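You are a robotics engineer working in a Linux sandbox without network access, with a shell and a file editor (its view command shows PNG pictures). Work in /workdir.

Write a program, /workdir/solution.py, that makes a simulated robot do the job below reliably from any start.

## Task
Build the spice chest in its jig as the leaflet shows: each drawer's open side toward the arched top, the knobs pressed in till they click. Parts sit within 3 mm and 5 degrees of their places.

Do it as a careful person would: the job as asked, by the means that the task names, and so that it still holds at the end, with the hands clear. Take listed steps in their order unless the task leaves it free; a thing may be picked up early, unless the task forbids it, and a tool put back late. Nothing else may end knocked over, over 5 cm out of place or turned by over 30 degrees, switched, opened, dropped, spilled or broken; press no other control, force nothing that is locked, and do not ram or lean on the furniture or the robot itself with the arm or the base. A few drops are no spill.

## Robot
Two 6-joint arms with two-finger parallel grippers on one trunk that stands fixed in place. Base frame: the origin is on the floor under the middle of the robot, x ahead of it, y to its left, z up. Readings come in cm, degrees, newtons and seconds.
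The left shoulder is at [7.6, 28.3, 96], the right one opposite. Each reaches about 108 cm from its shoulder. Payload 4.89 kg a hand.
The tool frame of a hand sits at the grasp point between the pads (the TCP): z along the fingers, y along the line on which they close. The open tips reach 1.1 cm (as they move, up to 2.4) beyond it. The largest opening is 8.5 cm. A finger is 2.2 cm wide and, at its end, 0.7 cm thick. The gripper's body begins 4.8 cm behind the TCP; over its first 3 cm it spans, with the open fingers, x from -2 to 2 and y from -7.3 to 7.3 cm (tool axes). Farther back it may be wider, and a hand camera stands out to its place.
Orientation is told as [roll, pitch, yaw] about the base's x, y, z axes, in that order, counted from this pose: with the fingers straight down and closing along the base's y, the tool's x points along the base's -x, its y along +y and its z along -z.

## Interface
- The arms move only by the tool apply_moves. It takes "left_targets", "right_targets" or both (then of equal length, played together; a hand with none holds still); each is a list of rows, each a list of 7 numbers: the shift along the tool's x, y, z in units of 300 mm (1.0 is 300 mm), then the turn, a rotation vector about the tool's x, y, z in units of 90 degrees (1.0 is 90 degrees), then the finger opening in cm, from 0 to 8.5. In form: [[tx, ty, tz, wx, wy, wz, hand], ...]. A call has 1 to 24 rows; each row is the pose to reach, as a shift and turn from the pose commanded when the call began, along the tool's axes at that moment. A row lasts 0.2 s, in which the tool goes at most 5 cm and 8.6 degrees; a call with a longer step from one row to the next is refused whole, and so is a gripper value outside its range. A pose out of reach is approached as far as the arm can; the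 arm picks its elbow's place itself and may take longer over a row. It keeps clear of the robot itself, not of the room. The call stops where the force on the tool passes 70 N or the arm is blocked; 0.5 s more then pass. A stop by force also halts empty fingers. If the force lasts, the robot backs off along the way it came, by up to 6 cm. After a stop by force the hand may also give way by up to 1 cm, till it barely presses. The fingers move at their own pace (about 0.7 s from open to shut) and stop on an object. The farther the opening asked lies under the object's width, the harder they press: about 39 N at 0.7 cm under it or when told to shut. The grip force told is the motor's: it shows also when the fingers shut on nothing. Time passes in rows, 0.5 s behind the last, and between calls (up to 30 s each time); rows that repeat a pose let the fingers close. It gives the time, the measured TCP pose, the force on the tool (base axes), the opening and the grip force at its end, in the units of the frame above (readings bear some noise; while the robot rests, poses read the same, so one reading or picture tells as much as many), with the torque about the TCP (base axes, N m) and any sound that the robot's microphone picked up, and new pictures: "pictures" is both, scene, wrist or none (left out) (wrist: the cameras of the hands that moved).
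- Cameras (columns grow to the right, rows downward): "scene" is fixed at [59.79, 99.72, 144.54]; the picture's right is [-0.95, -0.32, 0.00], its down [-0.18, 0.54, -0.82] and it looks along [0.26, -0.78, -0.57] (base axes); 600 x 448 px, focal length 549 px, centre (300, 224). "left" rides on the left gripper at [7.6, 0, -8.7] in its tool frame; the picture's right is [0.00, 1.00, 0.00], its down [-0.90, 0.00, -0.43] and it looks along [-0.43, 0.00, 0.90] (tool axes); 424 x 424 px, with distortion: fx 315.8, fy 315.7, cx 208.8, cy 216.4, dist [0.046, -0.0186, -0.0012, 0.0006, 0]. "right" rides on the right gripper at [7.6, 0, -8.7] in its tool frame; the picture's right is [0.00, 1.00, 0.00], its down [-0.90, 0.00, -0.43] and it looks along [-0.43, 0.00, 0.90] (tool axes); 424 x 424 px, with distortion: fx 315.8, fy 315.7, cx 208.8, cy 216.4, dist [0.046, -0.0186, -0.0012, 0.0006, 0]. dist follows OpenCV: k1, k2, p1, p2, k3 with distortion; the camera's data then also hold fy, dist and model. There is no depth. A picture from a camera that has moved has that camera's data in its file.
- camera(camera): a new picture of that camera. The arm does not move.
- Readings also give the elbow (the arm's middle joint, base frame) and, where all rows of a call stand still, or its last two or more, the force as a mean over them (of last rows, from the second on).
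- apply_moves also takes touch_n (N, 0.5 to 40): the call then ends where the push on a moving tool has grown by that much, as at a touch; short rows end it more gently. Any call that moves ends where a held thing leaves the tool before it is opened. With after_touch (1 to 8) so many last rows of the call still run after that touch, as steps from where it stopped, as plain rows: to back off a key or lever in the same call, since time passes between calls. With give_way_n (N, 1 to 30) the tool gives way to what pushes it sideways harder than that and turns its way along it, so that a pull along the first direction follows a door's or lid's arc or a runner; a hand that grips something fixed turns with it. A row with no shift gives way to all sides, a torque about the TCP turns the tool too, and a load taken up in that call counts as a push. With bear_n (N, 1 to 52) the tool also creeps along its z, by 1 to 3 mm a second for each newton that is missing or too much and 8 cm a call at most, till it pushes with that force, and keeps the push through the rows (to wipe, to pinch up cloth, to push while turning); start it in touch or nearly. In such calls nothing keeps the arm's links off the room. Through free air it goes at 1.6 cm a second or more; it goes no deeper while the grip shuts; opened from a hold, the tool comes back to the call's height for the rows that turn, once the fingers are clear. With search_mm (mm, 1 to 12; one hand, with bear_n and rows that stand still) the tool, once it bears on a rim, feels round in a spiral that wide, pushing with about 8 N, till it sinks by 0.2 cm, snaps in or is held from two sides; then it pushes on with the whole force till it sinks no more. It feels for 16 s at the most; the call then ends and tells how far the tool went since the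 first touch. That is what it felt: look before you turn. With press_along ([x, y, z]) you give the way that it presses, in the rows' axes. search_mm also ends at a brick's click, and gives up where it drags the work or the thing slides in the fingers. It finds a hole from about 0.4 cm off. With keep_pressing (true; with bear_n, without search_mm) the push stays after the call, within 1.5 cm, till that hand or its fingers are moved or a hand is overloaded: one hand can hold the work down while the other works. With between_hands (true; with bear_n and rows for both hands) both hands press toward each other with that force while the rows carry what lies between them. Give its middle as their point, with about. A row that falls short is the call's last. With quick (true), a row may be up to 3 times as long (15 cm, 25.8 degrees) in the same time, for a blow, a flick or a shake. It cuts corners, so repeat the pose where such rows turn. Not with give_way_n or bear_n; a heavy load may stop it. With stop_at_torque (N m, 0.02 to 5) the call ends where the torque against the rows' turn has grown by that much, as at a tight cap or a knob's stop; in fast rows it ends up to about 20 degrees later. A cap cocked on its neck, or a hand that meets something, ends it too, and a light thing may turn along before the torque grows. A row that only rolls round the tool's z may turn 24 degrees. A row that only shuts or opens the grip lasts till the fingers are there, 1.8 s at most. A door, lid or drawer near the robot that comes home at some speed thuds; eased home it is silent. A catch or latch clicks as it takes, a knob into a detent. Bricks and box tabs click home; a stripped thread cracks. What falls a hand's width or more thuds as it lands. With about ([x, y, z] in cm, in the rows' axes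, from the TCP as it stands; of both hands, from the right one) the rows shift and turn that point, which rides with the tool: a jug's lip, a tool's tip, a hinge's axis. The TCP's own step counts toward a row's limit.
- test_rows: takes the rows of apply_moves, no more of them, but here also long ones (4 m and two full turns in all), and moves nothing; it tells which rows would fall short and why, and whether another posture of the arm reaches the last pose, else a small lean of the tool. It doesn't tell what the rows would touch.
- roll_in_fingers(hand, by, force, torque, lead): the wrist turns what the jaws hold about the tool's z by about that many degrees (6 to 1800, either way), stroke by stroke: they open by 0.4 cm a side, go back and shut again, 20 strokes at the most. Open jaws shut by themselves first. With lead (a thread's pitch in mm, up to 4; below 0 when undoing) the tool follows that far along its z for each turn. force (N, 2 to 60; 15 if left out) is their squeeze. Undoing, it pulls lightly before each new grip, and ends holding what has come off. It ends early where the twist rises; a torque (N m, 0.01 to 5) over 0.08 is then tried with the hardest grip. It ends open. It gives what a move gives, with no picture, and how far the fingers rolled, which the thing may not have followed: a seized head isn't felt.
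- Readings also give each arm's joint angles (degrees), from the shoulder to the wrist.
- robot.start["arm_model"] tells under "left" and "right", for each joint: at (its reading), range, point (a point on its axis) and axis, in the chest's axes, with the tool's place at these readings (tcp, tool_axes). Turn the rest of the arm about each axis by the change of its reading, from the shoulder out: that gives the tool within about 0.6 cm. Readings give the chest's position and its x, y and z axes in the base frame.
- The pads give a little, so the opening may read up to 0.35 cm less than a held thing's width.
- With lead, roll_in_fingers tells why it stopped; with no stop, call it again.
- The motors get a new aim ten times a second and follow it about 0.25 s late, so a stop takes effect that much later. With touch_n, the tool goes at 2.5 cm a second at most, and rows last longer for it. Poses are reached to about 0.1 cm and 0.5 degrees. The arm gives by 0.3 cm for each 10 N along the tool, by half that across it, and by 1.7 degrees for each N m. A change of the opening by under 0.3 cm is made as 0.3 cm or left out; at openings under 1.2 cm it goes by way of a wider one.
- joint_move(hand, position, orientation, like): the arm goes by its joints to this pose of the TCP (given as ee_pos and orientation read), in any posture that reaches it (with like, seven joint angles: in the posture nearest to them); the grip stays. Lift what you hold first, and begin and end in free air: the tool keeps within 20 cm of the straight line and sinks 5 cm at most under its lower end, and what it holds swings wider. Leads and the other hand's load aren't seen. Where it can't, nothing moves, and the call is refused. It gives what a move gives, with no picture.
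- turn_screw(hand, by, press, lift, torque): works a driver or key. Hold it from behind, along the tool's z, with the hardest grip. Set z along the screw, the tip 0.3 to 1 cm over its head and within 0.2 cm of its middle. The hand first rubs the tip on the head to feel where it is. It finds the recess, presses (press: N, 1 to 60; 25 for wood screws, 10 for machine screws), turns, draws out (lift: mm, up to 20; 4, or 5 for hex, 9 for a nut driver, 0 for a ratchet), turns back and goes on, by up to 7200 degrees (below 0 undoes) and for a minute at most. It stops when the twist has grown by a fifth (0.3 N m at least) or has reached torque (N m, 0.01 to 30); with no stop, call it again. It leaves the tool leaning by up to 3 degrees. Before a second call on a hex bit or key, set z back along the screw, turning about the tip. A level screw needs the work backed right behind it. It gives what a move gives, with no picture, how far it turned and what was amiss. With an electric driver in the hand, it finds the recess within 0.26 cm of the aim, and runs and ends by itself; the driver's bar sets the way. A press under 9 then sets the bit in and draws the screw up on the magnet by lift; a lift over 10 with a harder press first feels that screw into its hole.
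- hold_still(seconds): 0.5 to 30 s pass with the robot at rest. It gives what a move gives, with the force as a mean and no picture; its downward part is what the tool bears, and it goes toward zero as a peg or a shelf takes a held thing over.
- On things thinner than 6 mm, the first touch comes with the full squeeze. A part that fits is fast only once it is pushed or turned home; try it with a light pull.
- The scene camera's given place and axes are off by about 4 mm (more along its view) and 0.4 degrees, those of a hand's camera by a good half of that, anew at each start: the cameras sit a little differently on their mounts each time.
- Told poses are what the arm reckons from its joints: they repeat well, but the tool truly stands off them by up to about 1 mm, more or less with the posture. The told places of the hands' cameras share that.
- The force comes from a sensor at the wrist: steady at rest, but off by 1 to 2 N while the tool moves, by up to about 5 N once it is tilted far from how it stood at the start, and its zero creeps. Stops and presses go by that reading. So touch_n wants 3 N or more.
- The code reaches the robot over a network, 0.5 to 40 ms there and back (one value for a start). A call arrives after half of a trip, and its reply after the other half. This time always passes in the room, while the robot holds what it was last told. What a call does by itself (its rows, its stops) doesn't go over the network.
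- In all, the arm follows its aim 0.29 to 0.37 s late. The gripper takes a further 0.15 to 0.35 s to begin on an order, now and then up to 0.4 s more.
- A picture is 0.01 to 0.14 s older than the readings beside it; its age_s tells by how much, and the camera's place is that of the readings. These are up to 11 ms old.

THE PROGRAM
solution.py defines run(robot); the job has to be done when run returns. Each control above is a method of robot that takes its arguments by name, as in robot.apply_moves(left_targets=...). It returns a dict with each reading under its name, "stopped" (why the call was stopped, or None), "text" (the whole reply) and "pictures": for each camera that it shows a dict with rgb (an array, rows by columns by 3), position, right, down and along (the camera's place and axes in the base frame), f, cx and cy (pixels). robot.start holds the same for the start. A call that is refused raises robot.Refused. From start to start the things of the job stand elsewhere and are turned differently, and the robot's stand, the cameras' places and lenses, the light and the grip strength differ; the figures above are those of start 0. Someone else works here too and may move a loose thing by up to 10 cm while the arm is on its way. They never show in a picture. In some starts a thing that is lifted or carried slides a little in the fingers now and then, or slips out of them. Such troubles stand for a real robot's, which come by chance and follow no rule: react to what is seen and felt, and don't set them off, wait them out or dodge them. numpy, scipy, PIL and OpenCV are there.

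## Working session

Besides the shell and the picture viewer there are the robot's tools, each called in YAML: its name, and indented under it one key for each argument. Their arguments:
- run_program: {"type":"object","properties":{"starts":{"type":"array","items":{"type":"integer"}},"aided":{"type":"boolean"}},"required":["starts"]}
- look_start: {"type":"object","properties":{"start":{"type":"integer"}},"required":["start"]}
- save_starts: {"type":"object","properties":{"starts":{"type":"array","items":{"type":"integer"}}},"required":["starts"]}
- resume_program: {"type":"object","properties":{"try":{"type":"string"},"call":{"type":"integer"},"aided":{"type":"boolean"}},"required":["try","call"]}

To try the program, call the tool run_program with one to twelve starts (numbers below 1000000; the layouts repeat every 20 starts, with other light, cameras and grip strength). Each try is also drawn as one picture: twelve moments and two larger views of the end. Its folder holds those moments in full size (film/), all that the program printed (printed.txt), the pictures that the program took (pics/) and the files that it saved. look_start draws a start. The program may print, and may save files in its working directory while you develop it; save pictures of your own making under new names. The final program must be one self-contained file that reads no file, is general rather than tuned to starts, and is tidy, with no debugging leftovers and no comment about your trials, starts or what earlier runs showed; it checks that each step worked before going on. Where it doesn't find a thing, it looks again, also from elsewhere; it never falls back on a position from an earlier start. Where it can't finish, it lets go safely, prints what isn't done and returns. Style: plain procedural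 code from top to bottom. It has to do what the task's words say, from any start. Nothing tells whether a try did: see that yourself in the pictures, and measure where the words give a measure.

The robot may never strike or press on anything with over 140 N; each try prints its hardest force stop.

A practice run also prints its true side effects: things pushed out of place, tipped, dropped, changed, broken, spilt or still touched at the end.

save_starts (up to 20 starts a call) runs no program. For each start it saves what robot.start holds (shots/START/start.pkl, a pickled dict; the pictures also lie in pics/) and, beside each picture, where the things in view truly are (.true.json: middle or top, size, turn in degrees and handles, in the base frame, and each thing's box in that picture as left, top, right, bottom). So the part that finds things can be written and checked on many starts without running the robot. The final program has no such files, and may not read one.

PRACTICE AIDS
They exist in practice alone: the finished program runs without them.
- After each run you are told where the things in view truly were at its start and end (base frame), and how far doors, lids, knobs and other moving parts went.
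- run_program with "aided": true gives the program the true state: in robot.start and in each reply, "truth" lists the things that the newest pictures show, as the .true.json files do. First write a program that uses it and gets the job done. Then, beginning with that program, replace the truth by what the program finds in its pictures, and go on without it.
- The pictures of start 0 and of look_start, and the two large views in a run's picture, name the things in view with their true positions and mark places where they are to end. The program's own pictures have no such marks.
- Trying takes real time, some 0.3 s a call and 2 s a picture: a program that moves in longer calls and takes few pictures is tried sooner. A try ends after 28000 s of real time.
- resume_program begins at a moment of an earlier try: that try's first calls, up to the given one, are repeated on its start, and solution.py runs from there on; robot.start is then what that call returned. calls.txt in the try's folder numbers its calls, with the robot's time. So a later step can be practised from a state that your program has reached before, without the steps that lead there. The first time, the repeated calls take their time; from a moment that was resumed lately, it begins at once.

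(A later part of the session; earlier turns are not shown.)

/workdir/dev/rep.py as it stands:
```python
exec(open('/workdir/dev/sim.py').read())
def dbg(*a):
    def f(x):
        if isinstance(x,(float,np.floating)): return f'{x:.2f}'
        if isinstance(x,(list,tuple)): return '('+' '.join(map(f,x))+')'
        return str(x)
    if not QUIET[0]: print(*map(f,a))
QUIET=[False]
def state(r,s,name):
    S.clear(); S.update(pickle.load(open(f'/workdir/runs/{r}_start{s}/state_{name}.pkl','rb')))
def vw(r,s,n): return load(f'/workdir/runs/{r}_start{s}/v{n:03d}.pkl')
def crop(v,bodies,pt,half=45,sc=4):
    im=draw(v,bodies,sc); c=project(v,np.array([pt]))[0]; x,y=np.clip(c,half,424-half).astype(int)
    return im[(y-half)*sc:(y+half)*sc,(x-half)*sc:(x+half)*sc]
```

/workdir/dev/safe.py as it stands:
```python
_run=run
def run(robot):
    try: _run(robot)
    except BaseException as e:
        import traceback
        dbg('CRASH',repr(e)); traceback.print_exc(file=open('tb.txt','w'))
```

```bash
cd /workdir/dev; wc -l p*.py dbg.py safe.py rep.py; cat p1_core.py p2_vision.py
```

```text
  219 p1_core.py
   55 p2_vision.py
  204 p3_fit.py
  111 p4_parts.py
  184 p5_plan.py
  201 p6_survey.py
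  199 p6b_loose.py
  108 p7_holds.py
  335 p8_steps.py
   44 p9_run.py
   27 dbg.py
    6 safe.py
   14 rep.py
 1707 total
import itertools

import cv2
import numpy as np
from scipy.linalg import block_diag
from scipy.optimize import linear_sum_assignment
from scipy.spatial.transform import Rotation

# Units are cm, degrees and newtons. A pose is a 4 x 4 matrix in the base frame.

# ---------------------------------------------------------------- poses

X, Y, Z = np.eye(3)
DOWN = np.diag([-1.0, 1.0, -1.0, 1.0])
S = {}


class Trouble(Exception):
    """A step that cannot be carried out as things stand."""


def unit(v):
    return np.asarray(v, float) / np.linalg.norm(v)


def shift(x=0.0, y=0.0, z=0.0):
    pose = np.eye(4)
    pose[:3, 3] = x, y, z
    return pose


def turn(axis, degrees=1.0):
    pose = np.eye(4)
    pose[:3, :3] = Rotation.from_rotvec(np.asarray(axis, float) * degrees, degrees=True).as_matrix()
    return pose


def inverse(pose):
    back = np.eye(4)
    back[:3, :3] = pose[:3, :3].T
    back[:3, 3] = -pose[:3, :3].T @ pose[:3, 3]
    return back


def carry(pose, points):
    return np.asarray(points, float) @ pose[:3, :3].T + pose[:3, 3]


def rotvec(pose):
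    return Rotation.from_matrix(pose[:3, :3]).as_rotvec(degrees=True)


def twist(step):
    return shift(*step[:3]) @ turn(np.degrees(step[3:]))


def untwist(pose):
    return np.r_[pose[:3, 3], np.radians(rotvec(pose))]


def heading(pose):
    return np.degrees(np.arctan2(pose[1, 0], pose[0, 0]))


def wrap(degrees):
    return (degrees + 180.0) % 360.0 - 180.0


def apart(a, b):
    """Distance and angle between two poses."""
    return np.linalg.norm(a[:3, 3] - b[:3, 3]), np.linalg.norm(rotvec(inverse(a) @ b))


def lifted(pose, height):
    return shift(z=height) @ pose


# ---------------------------------------------------------------- arm kinematics

UPPER_ARM, FOREARM, WRIST_SIDE, WRIST_OUT, TOOL_LENGTH = 42.5, 39.2, 13.4, 10.0, 24.2
INWARD = {"left": -1.0, "right": 1.0}
OTHER = {"left": "right", "right": "left"}


def joints_of(hand, tool, least_bend=12.0):
    """Joint angles (swing, shoulder, elbow, pitch, side lean, spin) for a tool pose, or None."""
    along = tool[:3, 2]
    wrist = tool[:3, 3] - TOOL_LENGTH * along - S["shoulder"][hand]
    far = np.hypot(wrist[0], wrist[1])
    if far < 25.0:
        return None
    swing = np.arctan2(wrist[1], wrist[0]) - np.arcsin(INWARD[hand] * WRIST_SIDE / far)
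    out = np.array([np.cos(swing), np.sin(swing), 0.0])
    side = np.array([-out[1], out[0], 0.0])
    pitch = np.arctan2(along @ out, -along[2])
    lean = np.arcsin(np.clip(along @ side, -1, 1))
    axis = np.cos(pitch) * out + np.sin(pitch) * Z
    a, b = wrist @ out - WRIST_OUT * np.cos(pitch), wrist[2] - WRIST_OUT * np.sin(pitch)
    cosine = (a * a + b * b - UPPER_ARM ** 2 - FOREARM ** 2) / (2 * UPPER_ARM * FOREARM)
    if not -0.85 < cosine < np.cos(np.radians(least_bend)):
        return None
    elbow = np.arccos(cosine)
    shoulder = np.arctan2(a, b) - np.arctan2(FOREARM * np.sin(elbow), UPPER_ARM + FOREARM * cosine)
    spin = np.arctan2(-(tool[:3, 1] @ axis), -(tool[:3, 0] @ axis))
    joints = np.degrees([swing, shoulder, elbow, pitch, lean, spin])
    return joints if abs(joints[4]) < 68.0 and abs(joints[5]) < 172.0 else None


def arm_points(hand, joints):
    """The tool pose and the arm's joint centres for these joint angles."""
    swing, shoulder, elbow, pitch, lean, spin = np.radians(joints)
    out = np.array([np.cos(swing), np.sin(swing), 0.0])
    side = np.array([-out[1], out[0], 0.0])
    knee = S["shoulder"][hand] + UPPER_ARM * (np.sin(shoulder) * out + np.cos(shoulder) * Z)
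    end = knee + FOREARM * (np.sin(shoulder + elbow) * out + np.cos(shoulder + elbow) * Z)
    axis = np.cos(pitch) * out + np.sin(pitch) * Z
    first = end + INWARD[hand] * WRIST_SIDE * side
    wrist = first + WRIST_OUT * axis
    along = np.cos(lean) * (np.sin(pitch) * out - np.cos(pitch) * Z) + np.sin(lean) * side
    across = np.cross(axis, along)
    tool = np.eye(4)
    tool[:3, 0] = -np.cos(spin) * axis - np.sin(spin) * across
    tool[:3, 1] = np.cos(spin) * across - np.sin(spin) * axis
    tool[:3, 2] = along
    tool[:3, 3] = wrist + TOOL_LENGTH * along
    return tool, (knee, end, first, wrist)


# ---------------------------------------------------------------- moving

def begin(robot):
    S.update(robot=robot, reading=robot.start, command={}, grip={}, shoulder={}, fixtures={}, things=[], placed={}, heard="",
             held={hand: None for hand in OTHER}, mount={hand: np.eye(4) for hand in OTHER},
             bench={hand: (0, np.full(3, 170.0)) for hand in OTHER})
    for hand in OTHER:
        S["shoulder"][hand] = np.add(robot.start["chest position"], robot.start["arm_model"][hand]["point"][0])
        S["command"][hand] = tool_pose(hand)
        S["grip"][hand] = min(8.5, robot.start[hand + "_grip_width"])


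def tool_pose(hand):
    pose = shift(*S["reading"][hand + "_ee_pos"])
    pose[:3, :3] = Rotation.from_euler("xyz", S["reading"][hand + "_orientation"], degrees=True).as_matrix()
    return pose @ DOWN


def opening(hand):
    return S["reading"][hand + "_grip_width"]


def force(hand):
    return np.array(S["reading"].get(hand + "_mean force") or S["reading"][hand + "_wrist_force"], float)


def torque(hand):
    return np.array(S["reading"][hand + "_wrist_torque"], float)


def play(hand, poses, **options):
    """Runs the tool through the poses, one to a row. Returns why it was stopped, or None."""
    for first in range(0, len(poses), 24):
        part = poses[first:first + 24]
        steps = [inverse(S["command"][hand]) @ pose for pose in part]
        rows = [[*(step[:3, 3] / 30.0), *(rotvec(step) / 90.0), S["grip"][hand]] for step in steps]
        S["reading"] = S["robot"].apply_moves(**{hand + "_targets": np.array(rows).tolist()}, **options)
        S["heard"] += S["reading"].get("heard") or ""
        if S["reading"].get("heard") or "left the tool" in str(S["reading"]["stopped"]): dbg("EVENT", S["reading"].get("heard"), S["reading"]["stopped"], tool_pose(hand)[:3, 3], opening(hand))  #DBG
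        if S["held"][hand] is not None:
            S["held"][hand]["pose"] = tool_pose(hand) @ inverse(S["held"][hand]["grasp"])
        if S["reading"]["stopped"] or "bear_n" in options or "give_way_n" in options:
            S["command"][hand] = tool_pose(hand)
            return S["reading"]["stopped"]
        S["command"][hand] = part[-1]
    return None


def line(start, goal, step=3.0):
    """Poses along the straight way between two poses."""
    distance, angle = apart(start, goal)
    count = max(1, int(np.ceil(max(distance / step, angle / 7.0))))
    spin = rotvec(inverse(start) @ goal)
    poses = []
    for part in np.arange(1, count + 1) / count:
        pose = start @ turn(spin, part)
        pose[:3, 3] = start[:3, 3] + part * (goal[:3, 3] - start[:3, 3])
        poses.append(pose)
    return poses


def sweep(hand, start, goal, step=4.0):
    """Poses along the way on which all joints turn evenly, eased at both ends; None if out of reach."""
    first, last = joints_of(hand, start, 0.0), joints_of(hand, goal, 0.0)
    if first is None or last is None:
        return None
    parts = np.linspace(0, 1, 13)
    probes = [arm_points(hand, first + part * (last - first))[0] for part in parts]
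    need = max(max(d / step, a / 7.5) for d, a in map(apart, probes, probes[1:])) * 12
    speeds = np.array([0.35, 0.7] + [1.0] * max(0, int(np.ceil(need - 2.1))) + [0.7, 0.35])
    parts = np.cumsum(speeds) / speeds.sum()
    return [arm_points(hand, first + part * (last - first))[0] for part in parts[:-1]] + [goal]


def settle(hand, poses, **options):
    """Plays a way and lets the arm come to rest. The reckoned command is drawn a little toward the reading."""
    stopped = play(hand, poses + poses[-1:] * 2, **options)
    if not stopped and max(np.divide(apart(tool_pose(hand), poses[-1]), (0.25, 0.7))) > 1:
        stopped = play(hand, poses[-1:] * 4)
    off = untwist(inverse(S["command"][hand]) @ tool_pose(hand))
    if np.linalg.norm(off[:3]) < 0.5:
        S["command"][hand] = S["command"][hand] @ twist(0.25 * off)
    return stopped


def set_grip(hand, width):
    S["grip"][hand] = float(np.clip(width, 0.0, 8.5))
    play(hand, [S["command"][hand]] * 3)
    return opening(hand)


# ---------------------------------------------------------------- cameras

def make_view(name, picture):
    """A picture with its lens and its camera's told pose (x right, y down, z along the view)."""
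    told = shift(*picture["position"])
    told[:3, :3] = Rotation.from_matrix(np.array([picture[k] for k in ("right", "down", "along")]).T).as_matrix()
    return {"name": name, "rgb": np.asarray(picture["rgb"], np.float32), "told": told, "nudge": np.eye(4),
            "lens": np.array([[picture["f"], 0, picture["cx"] - 0.5],
                              [0, picture.get("fy", picture["f"]), picture["cy"] - 0.5], [0, 0, 1.0]]),
            "dist": np.array(picture.get("dist", np.zeros(5)), float), "blockers": [], "slopes": {}}


def camera_pose(view):
    return view["told"] @ view["nudge"] @ S["mount"][view["name"]]


def to_pixels(view, local):
    """Pixel places of points that are given in the camera's own axes."""
    depth = np.maximum(local[..., 2], 1e-3)
    x, y = np.clip(local[..., 0] / depth, -1.6, 1.6), np.clip(local[..., 1] / depth, -1.6, 1.6)
    k1, k2, p1, p2, k3 = view["dist"]
    r2 = x * x + y * y
    bend = 1 + r2 * (k1 + r2 * (k2 + r2 * k3))
    u = x * bend + 2 * p1 * x * y + p2 * (r2 + 2 * x * x)
    v = y * bend + p1 * (r2 + 2 * y * y) + 2 * p2 * x * y
    lens = view["lens"]
    return np.stack([lens[0, 0] * u + lens[0, 2], lens[1, 1] * v + lens[1, 2]], -1)


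def project(view, points):
    return to_pixels(view, carry(inverse(camera_pose(view)), points))


def rays(view, pixels):
    flat = cv2.undistortPoints(np.asarray(pixels, float).reshape(-1, 1, 2), view["lens"], view["dist"]).reshape(-1, 2)
    return np.c_[flat, np.ones(len(flat))] @ camera_pose(view)[:3, :3].T


def on_level(view, pixels, height):
    """Where the pixels' rays meet a level plane."""
    origin, ways = camera_pose(view)[:3, 3], rays(view, pixels)
    return origin + ways * ((height - origin[2]) / np.minimum(ways[:, 2], -1e-3))[:, None]


def sample(image, pixels):
    pixels = np.asarray(pixels, np.float32)
    x = np.clip(pixels[..., 0], 0, image.shape[1] - 1.001)
    y = np.clip(pixels[..., 1], 0, image.shape[0] - 1.001)
    i, j = y.astype(int), x.astype(int)
    a, b = y - i, x - j
    if image.ndim == 3:
        a, b = a[..., None], b[..., None]
    return (image[i, j] * (1 - b) + image[i, j + 1] * b) * (1 - a) + (image[i + 1, j] * (1 - b) + image[i + 1, j + 1] * b) * a
```

```bash
cd /workdir/dev; cat p3_fit.py p4_parts.py p5_plan.py
```

```text
# ---------------------------------------------------------------- fitting shapes to pictures

# Colour weights (red, green, blue) under which one side of an edge is the brighter.
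BRIGHT, DARK, EITHER, UNUSED = (0.5, 0.3, 0.2), (0.0, -0.6, -0.4), (0.0,) * 3, (np.nan,) * 3
REDDER, DEEPER, CREAMER, BROWNER = (1.0, -0.7, -0.1), (0.5, -1.0, 0.0), (1.0, 0.0, -0.7), (1.0, -1.0, -0.3)


def box(low, high, pose=np.eye(4)):
    """A box as (pose of its middle, half sizes)."""
    low, high = np.minimum(low, high).astype(float), np.maximum(low, high).astype(float)
    return pose @ shift(*(low + high) / 2), (high - low) / 2


def tip_reach(width):
    """How far the finger tips stand beyond the TCP at this opening."""
    return np.sqrt(5.715 ** 2 - (width / 2 - 0.6) ** 2) - 3.3


def hand_boxes(tool, width):
    tip = tip_reach(width)
    boxes = [box((-2.0, -7.3, -7.8), (2.0, 7.3, -4.8), tool), box((-4.2, -4.2, -28.0), (4.2, 4.2, -7.8), tool)]
    for side in (1, -1):
        boxes.append(box((-1.15, side * width / 2, tip - 4.0), (1.15, side * (width / 2 + 0.8), tip), tool))
        boxes.append(box((-1.5, side * (width / 2 + 0.5), -4.8), (1.5, side * (width / 2 + 2.6), tip - 2.2), tool))
    return boxes


def hidden(origin, points, boxes, margin):
    """Which points are screened from the origin by one of the boxes."""
    screened = np.zeros(len(points), bool)
    for first in range(0, len(boxes), 16):
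        poses, halves = (np.array(column) for column in zip(*boxes[first:first + 16]))
        start = (origin - poses[:, None, :3, 3]) @ poses[:, :3, :3]
        way = (points - origin) @ poses[:, :3, :3] + 1e-9
        a, b = (-halves[:, None] - margin - start) / way, (halves[:, None] + margin - start) / way
        enter, leave = np.minimum(a, b).max(2), np.maximum(a, b).min(2)
        screened |= ((enter < leave) & (enter < 1) & (leave > 0)).any(0)
    return screened


def edge(start, end, face, beside, crease, outline, gap=0.3):
    """Points along an edge between two faces, which are given by their normals.

    Each row holds the point, the edge's direction, both normals and two sets of colour weights: under the
    first the first face is brighter than the second, under the other the body is brighter than what is behind it.
    """
    way = np.subtract(end, start, dtype=float)
    length = np.linalg.norm(way)
    inset = min(0.15, length * 0.35)
    return np.array([[*(start + way * at / length), *(way / length), *face, *beside, *crease, *outline]
                     for at in np.linspace(inset, length - inset, max(2, int(length / gap) + 1))])


def rim(corners, face, crease, outline, gap=0.3):
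    """The edges of a face with square corners to its neighbours; they run counterclockwise round its material."""
    corners = np.asarray(corners, float)
    return np.vstack([edge(a, b, face, np.cross(unit(b - a), face), crease, outline, gap)
                      for a, b in zip(corners, np.roll(corners, -1, 0))])


def oblong(x0, x1, y0, y1, z):
    return [(x0, y0, z), (x1, y0, z), (x1, y1, z), (x0, y1, z)]


def boxes_of(bodies):
    return [(body["pose"] @ pose, half) for body in bodies for pose, half in body["boxes"]]


def outline_of(view, body, screens):
    """The body's edge points that show: their numbers, pixels, directions across the edge and colour weights."""
    pose, edges = body["pose"], body["edges"]
    camera = camera_pose(view)
    points = carry(pose, edges[:, :3])
    along, face, beside = (edges[:, k:k + 3] @ pose[:3, :3].T for k in (3, 6, 9))
    sight = camera[:3, 3] - points
    sight /= np.linalg.norm(sight, axis=1)[:, None]
    first, second = (sight * face).sum(1), (sight * beside).sum(1)
    crease = np.minimum(first, second) > 0.1
    colours = np.where(crease[:, None], edges[:, 12:15], edges[:, 15:18])
    pixels = project(view, points)
    size = np.array(view["rgb"].shape[1::-1])
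    index = np.flatnonzero(~np.isnan(colours[:, 0]) & (crease | (first * second < 0)) & (-sight @ camera[:3, 2] > 0.5)
                           & (np.abs((sight * along).sum(1)) < 0.97) & np.all((pixels > 4) & (pixels < size - 5), 1))
    behind = 5.0 * sight[index] * (body["kind"] == "knob")
    if not len(index):
        return index, np.zeros((0, 2)), np.zeros((0, 2)), np.zeros((0, 3))
    index = index[~hidden(camera[:3, 3], points[index] - behind, boxes_of([body]), -0.04)]
    index = index[~hidden(camera[:3, 3], points[index], view["blockers"] + screens, 0.08)]
    inward = np.where(crease[:, None], -beside + face * (face * beside).sum(1)[:, None], -face - beside)[index]
    points, pixels = points[index], pixels[index]
    tangent = project(view, points + 0.02 * along[index]) - pixels
    across = tangent[:, ::-1] * (1, -1) / np.linalg.norm(tangent, axis=1)[:, None]
    across *= np.sign(((project(view, points + 0.02 * inward) - pixels) * across).sum(1))[:, None]
    return index, pixels, across, colours[index]


def contrast(slope, colours):
    """The strength of colour steps under each point's weights; without weights, any step counts."""
    return np.where(colours.any(-1), (slope * colours).sum(-1), np.linalg.norm(slope, axis=-1) * 0.6)


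def find_edges(view, body, screens, reach):
    """Looks across each visible edge point for its edge in the picture."""
    index, pixels, across, colours = outline_of(view, body, screens)
    offsets = np.arange(-reach - 2.5, reach + 2.51, 0.5)
    spots = pixels[:, None] + offsets[None, :, None] * across[:, None]
    profile = sum(sample(view["rgb"], spots + side * across[:, None, ::-1] * (1, -1)) for side in (-1.2, 0, 1.2)) / 3
    strength = contrast((profile[:, 3:-1] - profile[:, 1:-3]) * 0.6 + (profile[:, 4:] - profile[:, :-4]) * 0.3, colours[:, None])
    offsets = offsets[2:-2]
    peak = (strength[:, 1:-1] >= strength[:, :-2]) & (strength[:, 1:-1] > strength[:, 2:])
    best = 1 + np.argmax(peak * np.sqrt(np.maximum(strength[:, 1:-1], 0)) / (1 + (offsets[1:-1] / reach) ** 2), 1)
    rows = np.arange(len(best))
    low, top, high = (strength[rows, best + k] for k in (-1, 0, 1))
    at = offsets[best] + 0.25 * np.clip((high - low) / np.maximum(2 * top - low - high, 1e-6), -1, 1)
    weight = peak[rows, best - 1] * np.clip((top - 4.0) / 12.0, 0, 1)
    return index, pixels + at[:, None] * across, across, weight


def slopes(view, point, grain):
    """The picture's change of colour along its rows and columns, blurred by about that many cm at the point."""
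    blur = np.clip(np.round(1.4 * grain * view["lens"][0, 0] / np.linalg.norm(point - view["told"][:3, 3])) / 2, 0.5, 6.0)
    if blur not in view["slopes"]:
        soft = cv2.GaussianBlur(view["rgb"], (0, 0), blur)
        view["slopes"][blur] = [cv2.Sobel(soft, -1, *order, scale=0.3 * np.hypot(blur, 1.0)) for order in ((1, 0), (0, 1))]
    return view["slopes"][blur]


def search(views, body, others, poses, spans, grain):
    """Puts the body where most of its edges lie on edges of the pictures, and returns each pose's best score.

    Each of the poses is tried on a grid of that grain, which reaches out both ways along each of the spans.
    """
    steps = [np.outer(np.arange(-count, count + 1) * grain, unit(span)) for span in spans for count in [round(np.linalg.norm(span) / grain)]]
    shifts = np.array([sum(parts) for parts in itertools.product(*steps)])
    screens, scores = boxes_of(others), np.zeros((len(poses), len(shifts)))
    for view in views:
        images = slopes(view, poses[0][:3, 3], grain)
        for pose, row in zip(poses, scores):
            index, _, across, colours = outline_of(view, dict(body, pose=pose), screens)
            if len(index):
                spots = project(view, carry(pose, body["edges"][index, :3]) + shifts[:, None]).astype(np.float32)
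                slope = sum(cv2.remap(image, spots, None, cv2.INTER_LINEAR) * across[:, k, None] for k, image in enumerate(images))
                strength = np.maximum(contrast(slope, colours), 0)
                row += (strength / (strength + 15.0) - 0.25).sum(1)
    best, where = np.unravel_index(np.argmax(scores), scores.shape)
    body["pose"] = shift(*shifts[where]) @ poses[best]
    return scores.max(1)


def spread(x, y, z, roll, pitch, yaw, axes=np.eye(4)):
    """Weights that let a pose stray by about so much along and about the given axes."""
    both = np.kron(np.eye(2), axes[:3, :3])
    return both @ np.diag(np.array([x, y, z, *np.radians([roll, pitch, yaw])]) ** -2.0) @ both.T


def share(hits):
    return hits[:, 0].sum() / max(hits[:, 1].sum(), 1)


def fit(views, bodies, reaches, others=(), loose=0.3, mounts=()):
    """Moves the bodies, and a little the cameras, till the bodies' outlines lie on the pictures' edges.

    A body's "spread" says how far it may stray, in its own axes, from where it was at first. Each body
    gets a "score": the share of its visible outline that has found an edge close by. Its "hits" count,
    for each outline point, the pictures in which it found one and those in which it showed.
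    """
    blocks = [(body, "pose", body["pose"], body["spread"]) for body in bodies]
    blocks += [(view, "nudge", np.eye(4), spread(0.1, 0.1, 0.1, 0.15, 0.15, 0.15) / loose ** 2) for view in views]
    blocks += [(S["mount"], name, np.eye(4), spread(0.25, 0.25, 0.3, 0.3, 0.3, 0.3)) for name in mounts]
    for reach in reaches:
        screens = [boxes_of([other for other in (*bodies, *others) if other is not body]) for body in bodies]
        found = [(v, b, find_edges(view, body, screens[b], reach)) for v, view in enumerate(views) for b, body in enumerate(bodies)]
        for _ in range(3):
            matrix = block_diag(*[block[3] for block in blocks])
            pull = -matrix @ np.concatenate([untwist(inverse(first) @ owner[key]) for owner, key, first, _ in blocks])
            for body in bodies:
                body["hits"] = np.zeros((len(body["edges"]), 2))
            for v, b, (index, targets, across, weight) in found:
                if not len(index):
                    continue
                view, body = views[v], bodies[b]
                relative = inverse(camera_pose(view)) @ body["pose"]
                own = body["edges"][index, :3]
                local = carry(relative, own)
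                pixels = to_pixels(view, local)
                miss = ((targets - pixels) * across).sum(1)
                gradient = np.stack([((to_pixels(view, local + 1e-3 * e) - pixels) * across).sum(1) * 1e3 for e in np.eye(3)], 1)
                turned = gradient @ relative[:3, :3]
                by_camera = -np.c_[gradient, np.cross(local, gradient)]
                parts = [(b, np.c_[turned, np.cross(own, turned)]), (len(bodies) + v, by_camera)]
                if view["name"] in mounts:
                    parts.append((len(bodies) + len(views) + mounts.index(view["name"]), by_camera))
                columns = np.concatenate([np.arange(6) + 6 * k for k, _ in parts])
                jacobian = np.hstack([part for _, part in parts])
                trust = 2.0 * weight / (1 + (miss / max(0.35, 0.3 * reach)) ** 2) ** 2 / max(1.0, reach / 2) ** 2
                matrix[np.ix_(columns, columns)] += jacobian.T @ (jacobian * trust[:, None])
                pull[columns] += jacobian.T @ (miss * trust)
                body["hits"][index] += np.c_[(np.abs(miss) < np.maximum(0.8, 22.0 / local[:, 2])) & (weight > 0.1), np.ones(len(index))]
            for (owner, key, _, _), step in zip(blocks, np.linalg.solve(matrix, pull).reshape(-1, 6)):
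                owner[key] = owner[key] @ twist(step)
    for body in bodies:
        body["score"], body["seen"] = share(body["hits"]), body["hits"][:, 1].sum()


# ---------------------------------------------------------------- the kit's shapes

# A board's origin is the middle of its top edge: x along it, z up, its slots toward +y.
# For each kind: half length, half thickness, height.
BOARDS = {"side": (7.075, 0.485, 7.9), "end": (11.12, 0.5, 7.2), "shelf": (11.12, 0.4, 7.2), "divider": (5.55, 0.4, 7.2)}
RACK_ORDER = ("divider", "side", "divider", "side", "end", "shelf", "end")
RACK_PITCH, RACK_FLOOR, RACK = 3.9, 0.8, box((-14.2, -5.2, 0), (14.2, 5.2, 2.3))
JIG = {"plate": ((-10.6, -16.0, -2.4), (12.5, 16.0, -1.5)), "back": ((-7.9, -12.95, -1.5), (7.9, 12.95, 0)),
       "arch": ((7.9, -8.0, -1.5), (12.1, 8.0, 0)), "near fence": ((-9.4, -7.9, -1.5), (-7.9, 7.9, -0.7)),
       "side fences": ((-5.0, -14.5, -1.5), (5.0, 14.5, -0.7)), "far fences": ((7.9, -13.7, -1.5), (9.4, 13.7, -0.7))}
SIDE_Y, END_X, DIVIDER_Y, CHEST_HEIGHT, BACK_TOP = 11.65, 5.8, 3.85, 7.2, 2.33
TENON, NOTCH, BEVEL = 0.48, 0.435, 0.1
# A drawer's origin is the middle of its front, which faces up; its open side is toward +y.
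DRAWER, WALL, PLATE, HOLE = (3.4, 2.4, 7.2), 0.35, 1.2, 0.4
BLOCK = (4.15, 7.0, 2.1)
# A knob's origin is the middle of its head, with the peg toward -z. Its outline as (z, radius):
KNOB = np.array([(-2.5, 0.25), (-2.38, 0.37), (-1.6, 0.37), (-1.599, 0.62), (-1.2, 0.5), (-0.7, 0.5),
                 (-0.4, 0.97), (0.4, 0.97), (0.7, 0.58)])
STANDING = spread(0.5, 0.5, 0.05, 0.2, 0.2, 4.0)
SEATED = spread(0.06, 0.06, 0.02, 0.3, 0.1, 0.4)


def circle(x, y, z, radius, corners=14):
    """A hole's outline."""
    angles = -np.arange(corners) * 2 * np.pi / corners
    return np.c_[x + radius * np.cos(angles), y + radius * np.sin(angles), np.full(corners, z)]


def prism(corners, height, against, gap=0.25):
    """The edges of an upright prism whose top, at z = 0, has these corners (x, y) counterclockwise."""
    top = np.c_[corners, np.zeros(len(corners))]
    ways = np.roll(top, -1, 0) - top
    walls = [np.cross(unit(way), Z) for way in ways]
    edges = [rim(top, Z, BRIGHT, against, gap)]
    for k, corner in enumerate(top):
        if np.cross(walls[k - 1], walls[k])[2] > 0.5:
            edges.append(edge(corner, corner - height * Z, walls[k - 1], walls[k], EITHER, against, 0.35))
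    return np.vstack(edges)


def back_board(pose):
    """The arched back; its origin is the middle of its upper face, with x toward the arch."""
    outline = rim(oblong(-7.9, 7.9, -12.95, 12.95, 0), Z, UNUSED, DEEPER)
    edges = [outline[(outline[:, 0] < 7.89) | (np.abs(outline[:, 1]) > 8.6)]]
    for y in (SIDE_Y, -SIDE_Y):
        edges.append(rim(oblong(-7.14, 7.14, y - 0.54, y + 0.54, 0)[::-1], Z, BRIGHT, BRIGHT, 0.25))
    return {"kind": "back", "pose": pose, "edges": np.vstack(edges), "spread": STANDING,
            "boxes": [box((-7.9, -12.95, -1.5), (7.9, 12.95, -0.15))]}


def board(kind, pose, against=REDDER):
    length, half, height = BOARDS[kind]
    slots = {"side": [(END_X, 0.39, 0.475, 0.5), (0, 0.29, 0.375, 0.5), (-END_X, 0.39, 0.475, 0.5)],
             "end": [(DIVIDER_Y, NOTCH, NOTCH, 0.3), (-DIVIDER_Y, NOTCH, NOTCH, 0.3)]}.get(kind, [])
    reach = length + TENON * (kind in ("end", "shelf"))
    tail = [(length, -half), (length, half)]
    if reach > length:
        tail[1:1] = [(length, 0.15 - half), (reach, 0.07 - half), (reach, half - 0.07), (length, half - 0.15)]
    corners = list(tail)
    for x, mouth, root, depth in slots:
        corners += [(x + mouth, half), (x + root, half - depth), (x - root, half - depth), (x - mouth, half)]
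    edges = [prism(corners + [(-x, -y) for x, y in tail], height - BEVEL, against)]
    notches = {"shelf": [(DIVIDER_Y, 0.0), (-DIVIDER_Y, 0.0)], "divider": [(0.0, -height)]}.get(kind, [])
    for side in (1, -1):
        edges.append(edge((-length, side * half, BEVEL - height), (length, side * half, BEVEL - height), side * Y, -Z, UNUSED, against, 0.35))
    for x, z in notches:
        edges = [rows[(np.abs(rows[:, 0] - x) > NOTCH) | (np.abs(rows[:, 2] - z) > 0.2)] for rows in edges]
        for end in (1, -1):
            at = x + end * NOTCH
            edges += [edge((at, side * half, z), (at, side * half, -height / 2), side * Y, -end * X, EITHER, EITHER, 0.35) for side in (1, -1)]
            edges += [edge((at, -half, 0), (at, half, 0), Z, -end * X, BRIGHT, EITHER, 0.2)] * (z == 0)
    gaps = [(x, mouth) for x, mouth, _, _ in slots] + [(x, NOTCH) for x, z in notches if z == 0]
    cuts = sorted([-length, length] + [x + side * mouth for x, mouth in gaps for side in (1, -1)])
    boxes = [box((x0, -half, -height), (x1, half, 0)) for x0, x1 in zip(cuts[::2], cuts[1::2])]
    boxes += [box((-length, -half, -height), (length, half - slots[0][3], 0) if slots else (length, half, -height / 2))]
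    boxes += [box((end * length, 0.13 - half, -height), (end * reach, half - 0.13, 0)) for end in (1, -1) if reach > length]
    return {"kind": kind, "pose": pose, "edges": np.vstack(edges), "boxes": boxes, "spread": STANDING,
            "hull": box((-reach, -half, -height), (reach, half, 0))}


def drawer(pose, against=CREAMER):
    x, y, height = DRAWER
    edges = [prism([(-x, -y), (x, -y), (x, y), (-x, y)], height, against), rim(circle(0, 0, 0, HOLE), Z, BRIGHT, BRIGHT),
             rim(oblong(-x, x, -y, y, BEVEL - height)[::-1], -Z, EITHER, against, 0.35),
             rim([(a, y, b) for a, b, _ in oblong(WALL - x, x - WALL, WALL - height, -PLATE, 0)], Y, BRIGHT, BRIGHT)]
    hull = box((-x, -y, -height), (x, y, 0))
    return {"kind": "drawer", "pose": pose, "edges": np.vstack(edges), "boxes": [hull], "hull": hull, "spread": STANDING}


def knob(pose, against=BROWNER):
    """The turned knob as 24 flat facets all round; only its outline against the background is used."""
    slopes = [unit((z1 - z0, 0, r0 - r1)) for (z0, r0), (z1, r1) in zip(KNOB, KNOB[1:])]
    left, right = turn(Z, -7.5), turn(Z, 7.5)
    rows = [edge((r0, 0, z0), (r1, 0, z1), carry(left, normal), carry(right, normal), UNUSED, against, 0.15)
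            for (z0, r0), (z1, r1), normal in zip(KNOB, KNOB[1:], slopes) if z1 - z0 > 0.2]
    rows += [edge((r, -0.21 * r, z), (r, 0.21 * r, z), below, above, UNUSED, against)[:1 + (r > 0.8)]
             for (z, r), below, above in zip(KNOB, [-Z] + slopes, slopes + [Z]) if np.cross(above, below)[1] > 0.1]
    rows = np.vstack(rows)
    edges = [np.c_[carry(turn(Z, yaw), rows[:, :12].reshape(-1, 3)).reshape(-1, 12), rows[:, 12:]] for yaw in range(0, 360, 15)]
    boxes = [box((-0.92 * r, -0.38 * r, z0), (0.92 * r, 0.38 * r, z1), turn(Z, yaw))
             for r, z0, z1 in ((1.0, -0.4, 0.4), (0.5, -1.6, 0.7), (0.37, -2.38, -1.6)) for yaw in (0, 45, 90, 135)]
    return {"kind": "knob", "pose": pose, "edges": np.vstack(edges), "boxes": boxes, "spread": STANDING,
            "hull": box((-0.9, -0.9, -2.5), (0.9, 0.9, 0.7))}


def block(pose, against=CREAMER):
    """The empty knob holder that lies among the parts."""
    x, y, height = BLOCK
    hull = box((-x, -y, -height), (x, y, 0))
    return {"kind": "block", "pose": pose, "edges": prism([(-x, -y), (x, -y), (x, y), (-x, y)], height, against),
            "boxes": [hull], "hull": hull, "spread": STANDING}
# ---------------------------------------------------------------- keeping clear

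def hand_balls(width):
    """Balls (x, y, z, radius) that wrap the gripper, in its own axes."""
    tip, pad = tip_reach(width), width / 2
    finger = [(x, pad + 0.35, tip - 0.35, 0.35) for x in (-0.7, 0, 0.7)] + [(x, pad + 0.35, tip, 0) for x in (-1.1, 1.1)]
    finger += [(x, pad + 0.65, tip - back, 0.65) for x in (-0.5, 0.5) for back in (1.2, 2.0, 2.8, 3.6)]
    finger += [(x, pad + 1.6, tip - 5.2, 1.5) for x in (-0.6, 0.6)]
    finger += [(0, (pad + 2.3) * (1 - part) + 6.0 * part, (tip - 5.2) * (1 - part) - 8.0 * part, 1.7) for part in (0.3, 0.65, 1)]
    balls = finger + [(x, -y, z, r) for x, y, z, r in finger] + [(0, y, -7.0, 2.4) for y in (-2.5, 0, 2.5)]
    balls += [(x, y, -11.4, 2.0) for x, y, _ in circle(0, 0, 0, 2.3, 6)]
    balls += [(8.2, 0, -10.0, 2.4), (5.5, 0, -11.5, 1.3), (-4.4, 0, -9.6, 2.3), (-4.4, 0, -11.5, 2.3)]
    return np.array(balls + [(0, 0, z, 4.6) for z in (-14.5, -18.0, -21.0, -24.2, -27.0)])


def arm_balls(hand, tool, width, least_bend=0.0):
    joints = joints_of(hand, tool, least_bend)
    if joints is None:
        return None
    knee, end, first, wrist = arm_points(hand, joints)[1]
    links = [knee + (end - knee) * part for part in np.linspace(0, 1, 9)]
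    links += [end + (first - end) * part for part in (-0.15, 0.35, 0.7)]
    links += [first + (wrist - first) * part for part in (-0.3, 0.1, 0.5)]
    balls = hand_balls(width)
    return np.vstack([np.c_[carry(tool, balls[:, :3]), balls[:, 3]], np.c_[links, np.full(len(links), 5.2)]])


def hull_of(thing, margin=0.0):
    return thing["pose"] @ thing["hull"][0], thing["hull"][1] + margin


def obstacles(hand, skip=(), booked=()):
    """What this arm has to keep clear of: boxes, and the other arm as it stands and in the booked poses."""
    skip = [*skip, S["held"][hand]]
    boxes = [b for name, b in S["fixtures"].items() if not any(name == s for s in skip if isinstance(s, str))]
    boxes += [hull_of(thing, 0.0 if thing["kind"] in BOARDS or "place" in thing else 0.2)
              for thing in S["things"] if not any(thing is s for s in skip)]
    other = [arm_balls(OTHER[hand], pose, S["grip"][OTHER[hand]]) for pose in (S["command"][OTHER[hand]], *booked)]
    other = np.vstack([balls for balls in other if balls is not None] + [[0, 0, -100, 0]])
    return np.array([inverse(pose) for pose, _ in boxes]), np.array([half for _, half in boxes]), other


def box_gaps(points, backs, halves):
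    """The distance of each point from the nearest box, negative inside it."""
    over = np.abs(points @ backs[:, :3, :3].transpose(0, 2, 1) + backs[:, None, :3, 3]) - halves[:, None]
    return (np.linalg.norm(np.maximum(over, 0), axis=2) + np.minimum(over.max(2), 0)).min(0)


def clearance(hand, tool, width, room, load=None, least_bend=0.0, ignore_other=False):
    """The arm's least distance from anything in this pose; far below zero where it is out of reach."""
    balls = arm_balls(hand, tool, width, least_bend)
    if balls is None:
        return -99.0
    if load is not None:
        balls = np.vstack([balls, np.c_[carry(tool, load), np.full(len(load), 0.8)]])
    backs, halves, other = room
    least = (box_gaps(balls[:, :3], backs, halves) - balls[:, 3]).min()
    if not ignore_other:
        gaps = np.linalg.norm(balls[:, None, :3] - other[:, :3], axis=2) - balls[:, 3:] - other[:, 3]
        least = min(least, gaps.min() - 2.5)
    return least


def load_points(hand):
    """Points over what the hand holds, in the tool's axes, also as it would hang after sliding a little."""
    part = S["held"][hand]
    if part is None:
        return None
    middle, half = part["hull"]
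    grid = itertools.product(*[np.linspace(-h, h, max(2, int(h * 1.2) + 1)) for h in half])
    grid = np.array(list(grid))
    return carry(inverse(part["grasp"]) @ middle, np.vstack([grid, grid - 2.0 * part["pose"][2, :3]]))


def drawn_back(hand, pose, height):
    """The pose raised by that much, and brought in toward the shoulder as far as the reach demands."""
    inward = unit((S["shoulder"][hand] - pose[:3, 3]) * (1, 1, 0))
    for back in np.arange(0, 12.0, 0.2):
        raised = shift(*(inward * back + height * Z)) @ pose
        if joints_of(hand, raised, 10.0) is not None:
            return raised
    return pose


def way_to(hand, goal):
    start, room, load, width = S["command"][hand], obstacles(hand), load_points(hand), S["grip"][hand]
    need = min(0.5, *(clearance(hand, pose, width, room, load) - 0.05 for pose in (start, goal)))
    if clearance(hand, goal, width, room, load) < -0.3:
        return None
    top = max(start[2, 3], goal[2, 3])
    routes = [[]]
    for height in (0, 3, 7, 12, 18, 25):
        ups = [drawn_back(hand, pose, top + height - pose[2, 3]) for pose in (start, goal)]
        routes += [ups[:1], ups[1:], ups]
    routes += [[drawn_back(hand, start, height), rest_pose(hand, 62.0, 35.0), drawn_back(hand, goal, height)] for height in (6, 14)]
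    for route in routes:
        stops = [start] + [pose for pose in route if min(apart(pose, start)[0], apart(pose, goal)[0]) > 0.5] + [goal]
        legs = [sweep(hand, a, b) for a, b in zip(stops, stops[1:])]
        if all(leg is not None for leg in legs):
            poses = sum(legs, [])
            if all(clearance(hand, pose, width, room, load) >= need for pose in poses):
                return poses
    return None


def rest_pose(hand, x=52.0, y=50.0):
    return shift(x, -INWARD[hand] * y, 104.0) @ DOWN


def travel(hand, goal):
    """Brings the hand to the pose through free air; the other arm gives way if it has to."""
    way = way_to(hand, goal)
    if way is None and S["held"][OTHER[hand]] is None:
        retreat = way_to(OTHER[hand], rest_pose(OTHER[hand]))
        if retreat is not None:
            settle(OTHER[hand], retreat)
            way = way_to(hand, goal)
    if way is None:
        raise Trouble(f"the {hand} arm has no free way")
    stopped = settle(hand, way)
    if stopped or apart(tool_pose(hand), goal)[0] > 1.0:
        raise Trouble(f"the {hand} arm stopped on its way: {stopped}")


# ---------------------------------------------------------------- looking

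LENS = shift(7.55, 0.0, -8.73) @ turn(Y, -25.47) @ turn(Z, 90.0)


def look(name):
    picture = S["robot"].camera(camera=name)["pictures"][name]
    view = make_view(name, picture)
    for hand in OTHER:
        view["blockers"] += hand_boxes(tool_pose(hand), opening(hand))
    keep(view, picture)  #DBG
    return view


def eye_pose(target, distance, yaw, tilt, roll=0.0):
    """The tool pose whose camera looks at the target, leaning from straight down by tilt toward yaw."""
    stance = turn(Z, yaw) @ turn(X, roll) @ turn(Y, 25.47 - tilt) @ DOWN
    camera = stance @ LENS
    return shift(*(np.asarray(target) - camera[:3, 2] * distance - camera[:3, 3])) @ stance


def look_from(hand, tools, target, booked=(), screens=()):
    """A picture of the target from the first of these tool poses that the arm can take, or None."""
    room = obstacles(hand, booked=booked)
    for tool in tools:
        if (clearance(hand, tool, 8.5, room, None, 20.0, not booked) > 1.0
                and not hidden((tool @ LENS)[:3, 3], np.array([target]), list(screens), 0.1)[0]):
            try:
                if S["grip"][hand] < 8.5:
                    set_grip(hand, 8.5)
                travel(hand, tool)
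            except Trouble:
                continue
            return look(hand)
    return None


def look_at(hand, target, distance, yaws, tilts, rolls=(0,), booked=(), screens=()):
    choices = itertools.product((0, 4, 9), rolls, tilts, yaws)
    return look_from(hand, (eye_pose(target, distance + more, yaw, tilt, roll) for more, roll, tilt, yaw in choices), target, booked, screens)


def look_closely(target, wish, earlier, screens):
    """A close picture from a new direction; wish gives the cost of each direction from the target to the camera."""
    hand = min(OTHER, key=lambda hand: np.linalg.norm(target - S["shoulder"][hand]))
    options = []
    for turned, tilt, roll, distance in itertools.product(range(-90, 91, 15), range(10, 61, 10), (0, -20, 20, -35, 35), (20, 27)):
        tool = eye_pose(target, distance, bearing(hand, target) + turned, tilt, roll)
        sight = -(tool @ LENS)[:3, 2]
        alike = sum(max(0.0, -sight @ view["told"][:3, 2] - 0.8) for view in earlier)
        options.append((wish(sight) + 5 * alike + abs(turned) / 400 + abs(roll) / 150 + distance / 25, tool))
    return look_from(hand, [tool for _, tool in sorted(options, key=lambda option: option[0])], target, screens=screens)


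def bearing(hand, point):
    """The direction from the shoulder to a point."""
    way = np.asarray(point)[:2] - S["shoulder"][hand][:2]
    return np.degrees(np.arctan2(way[1], way[0]))
```

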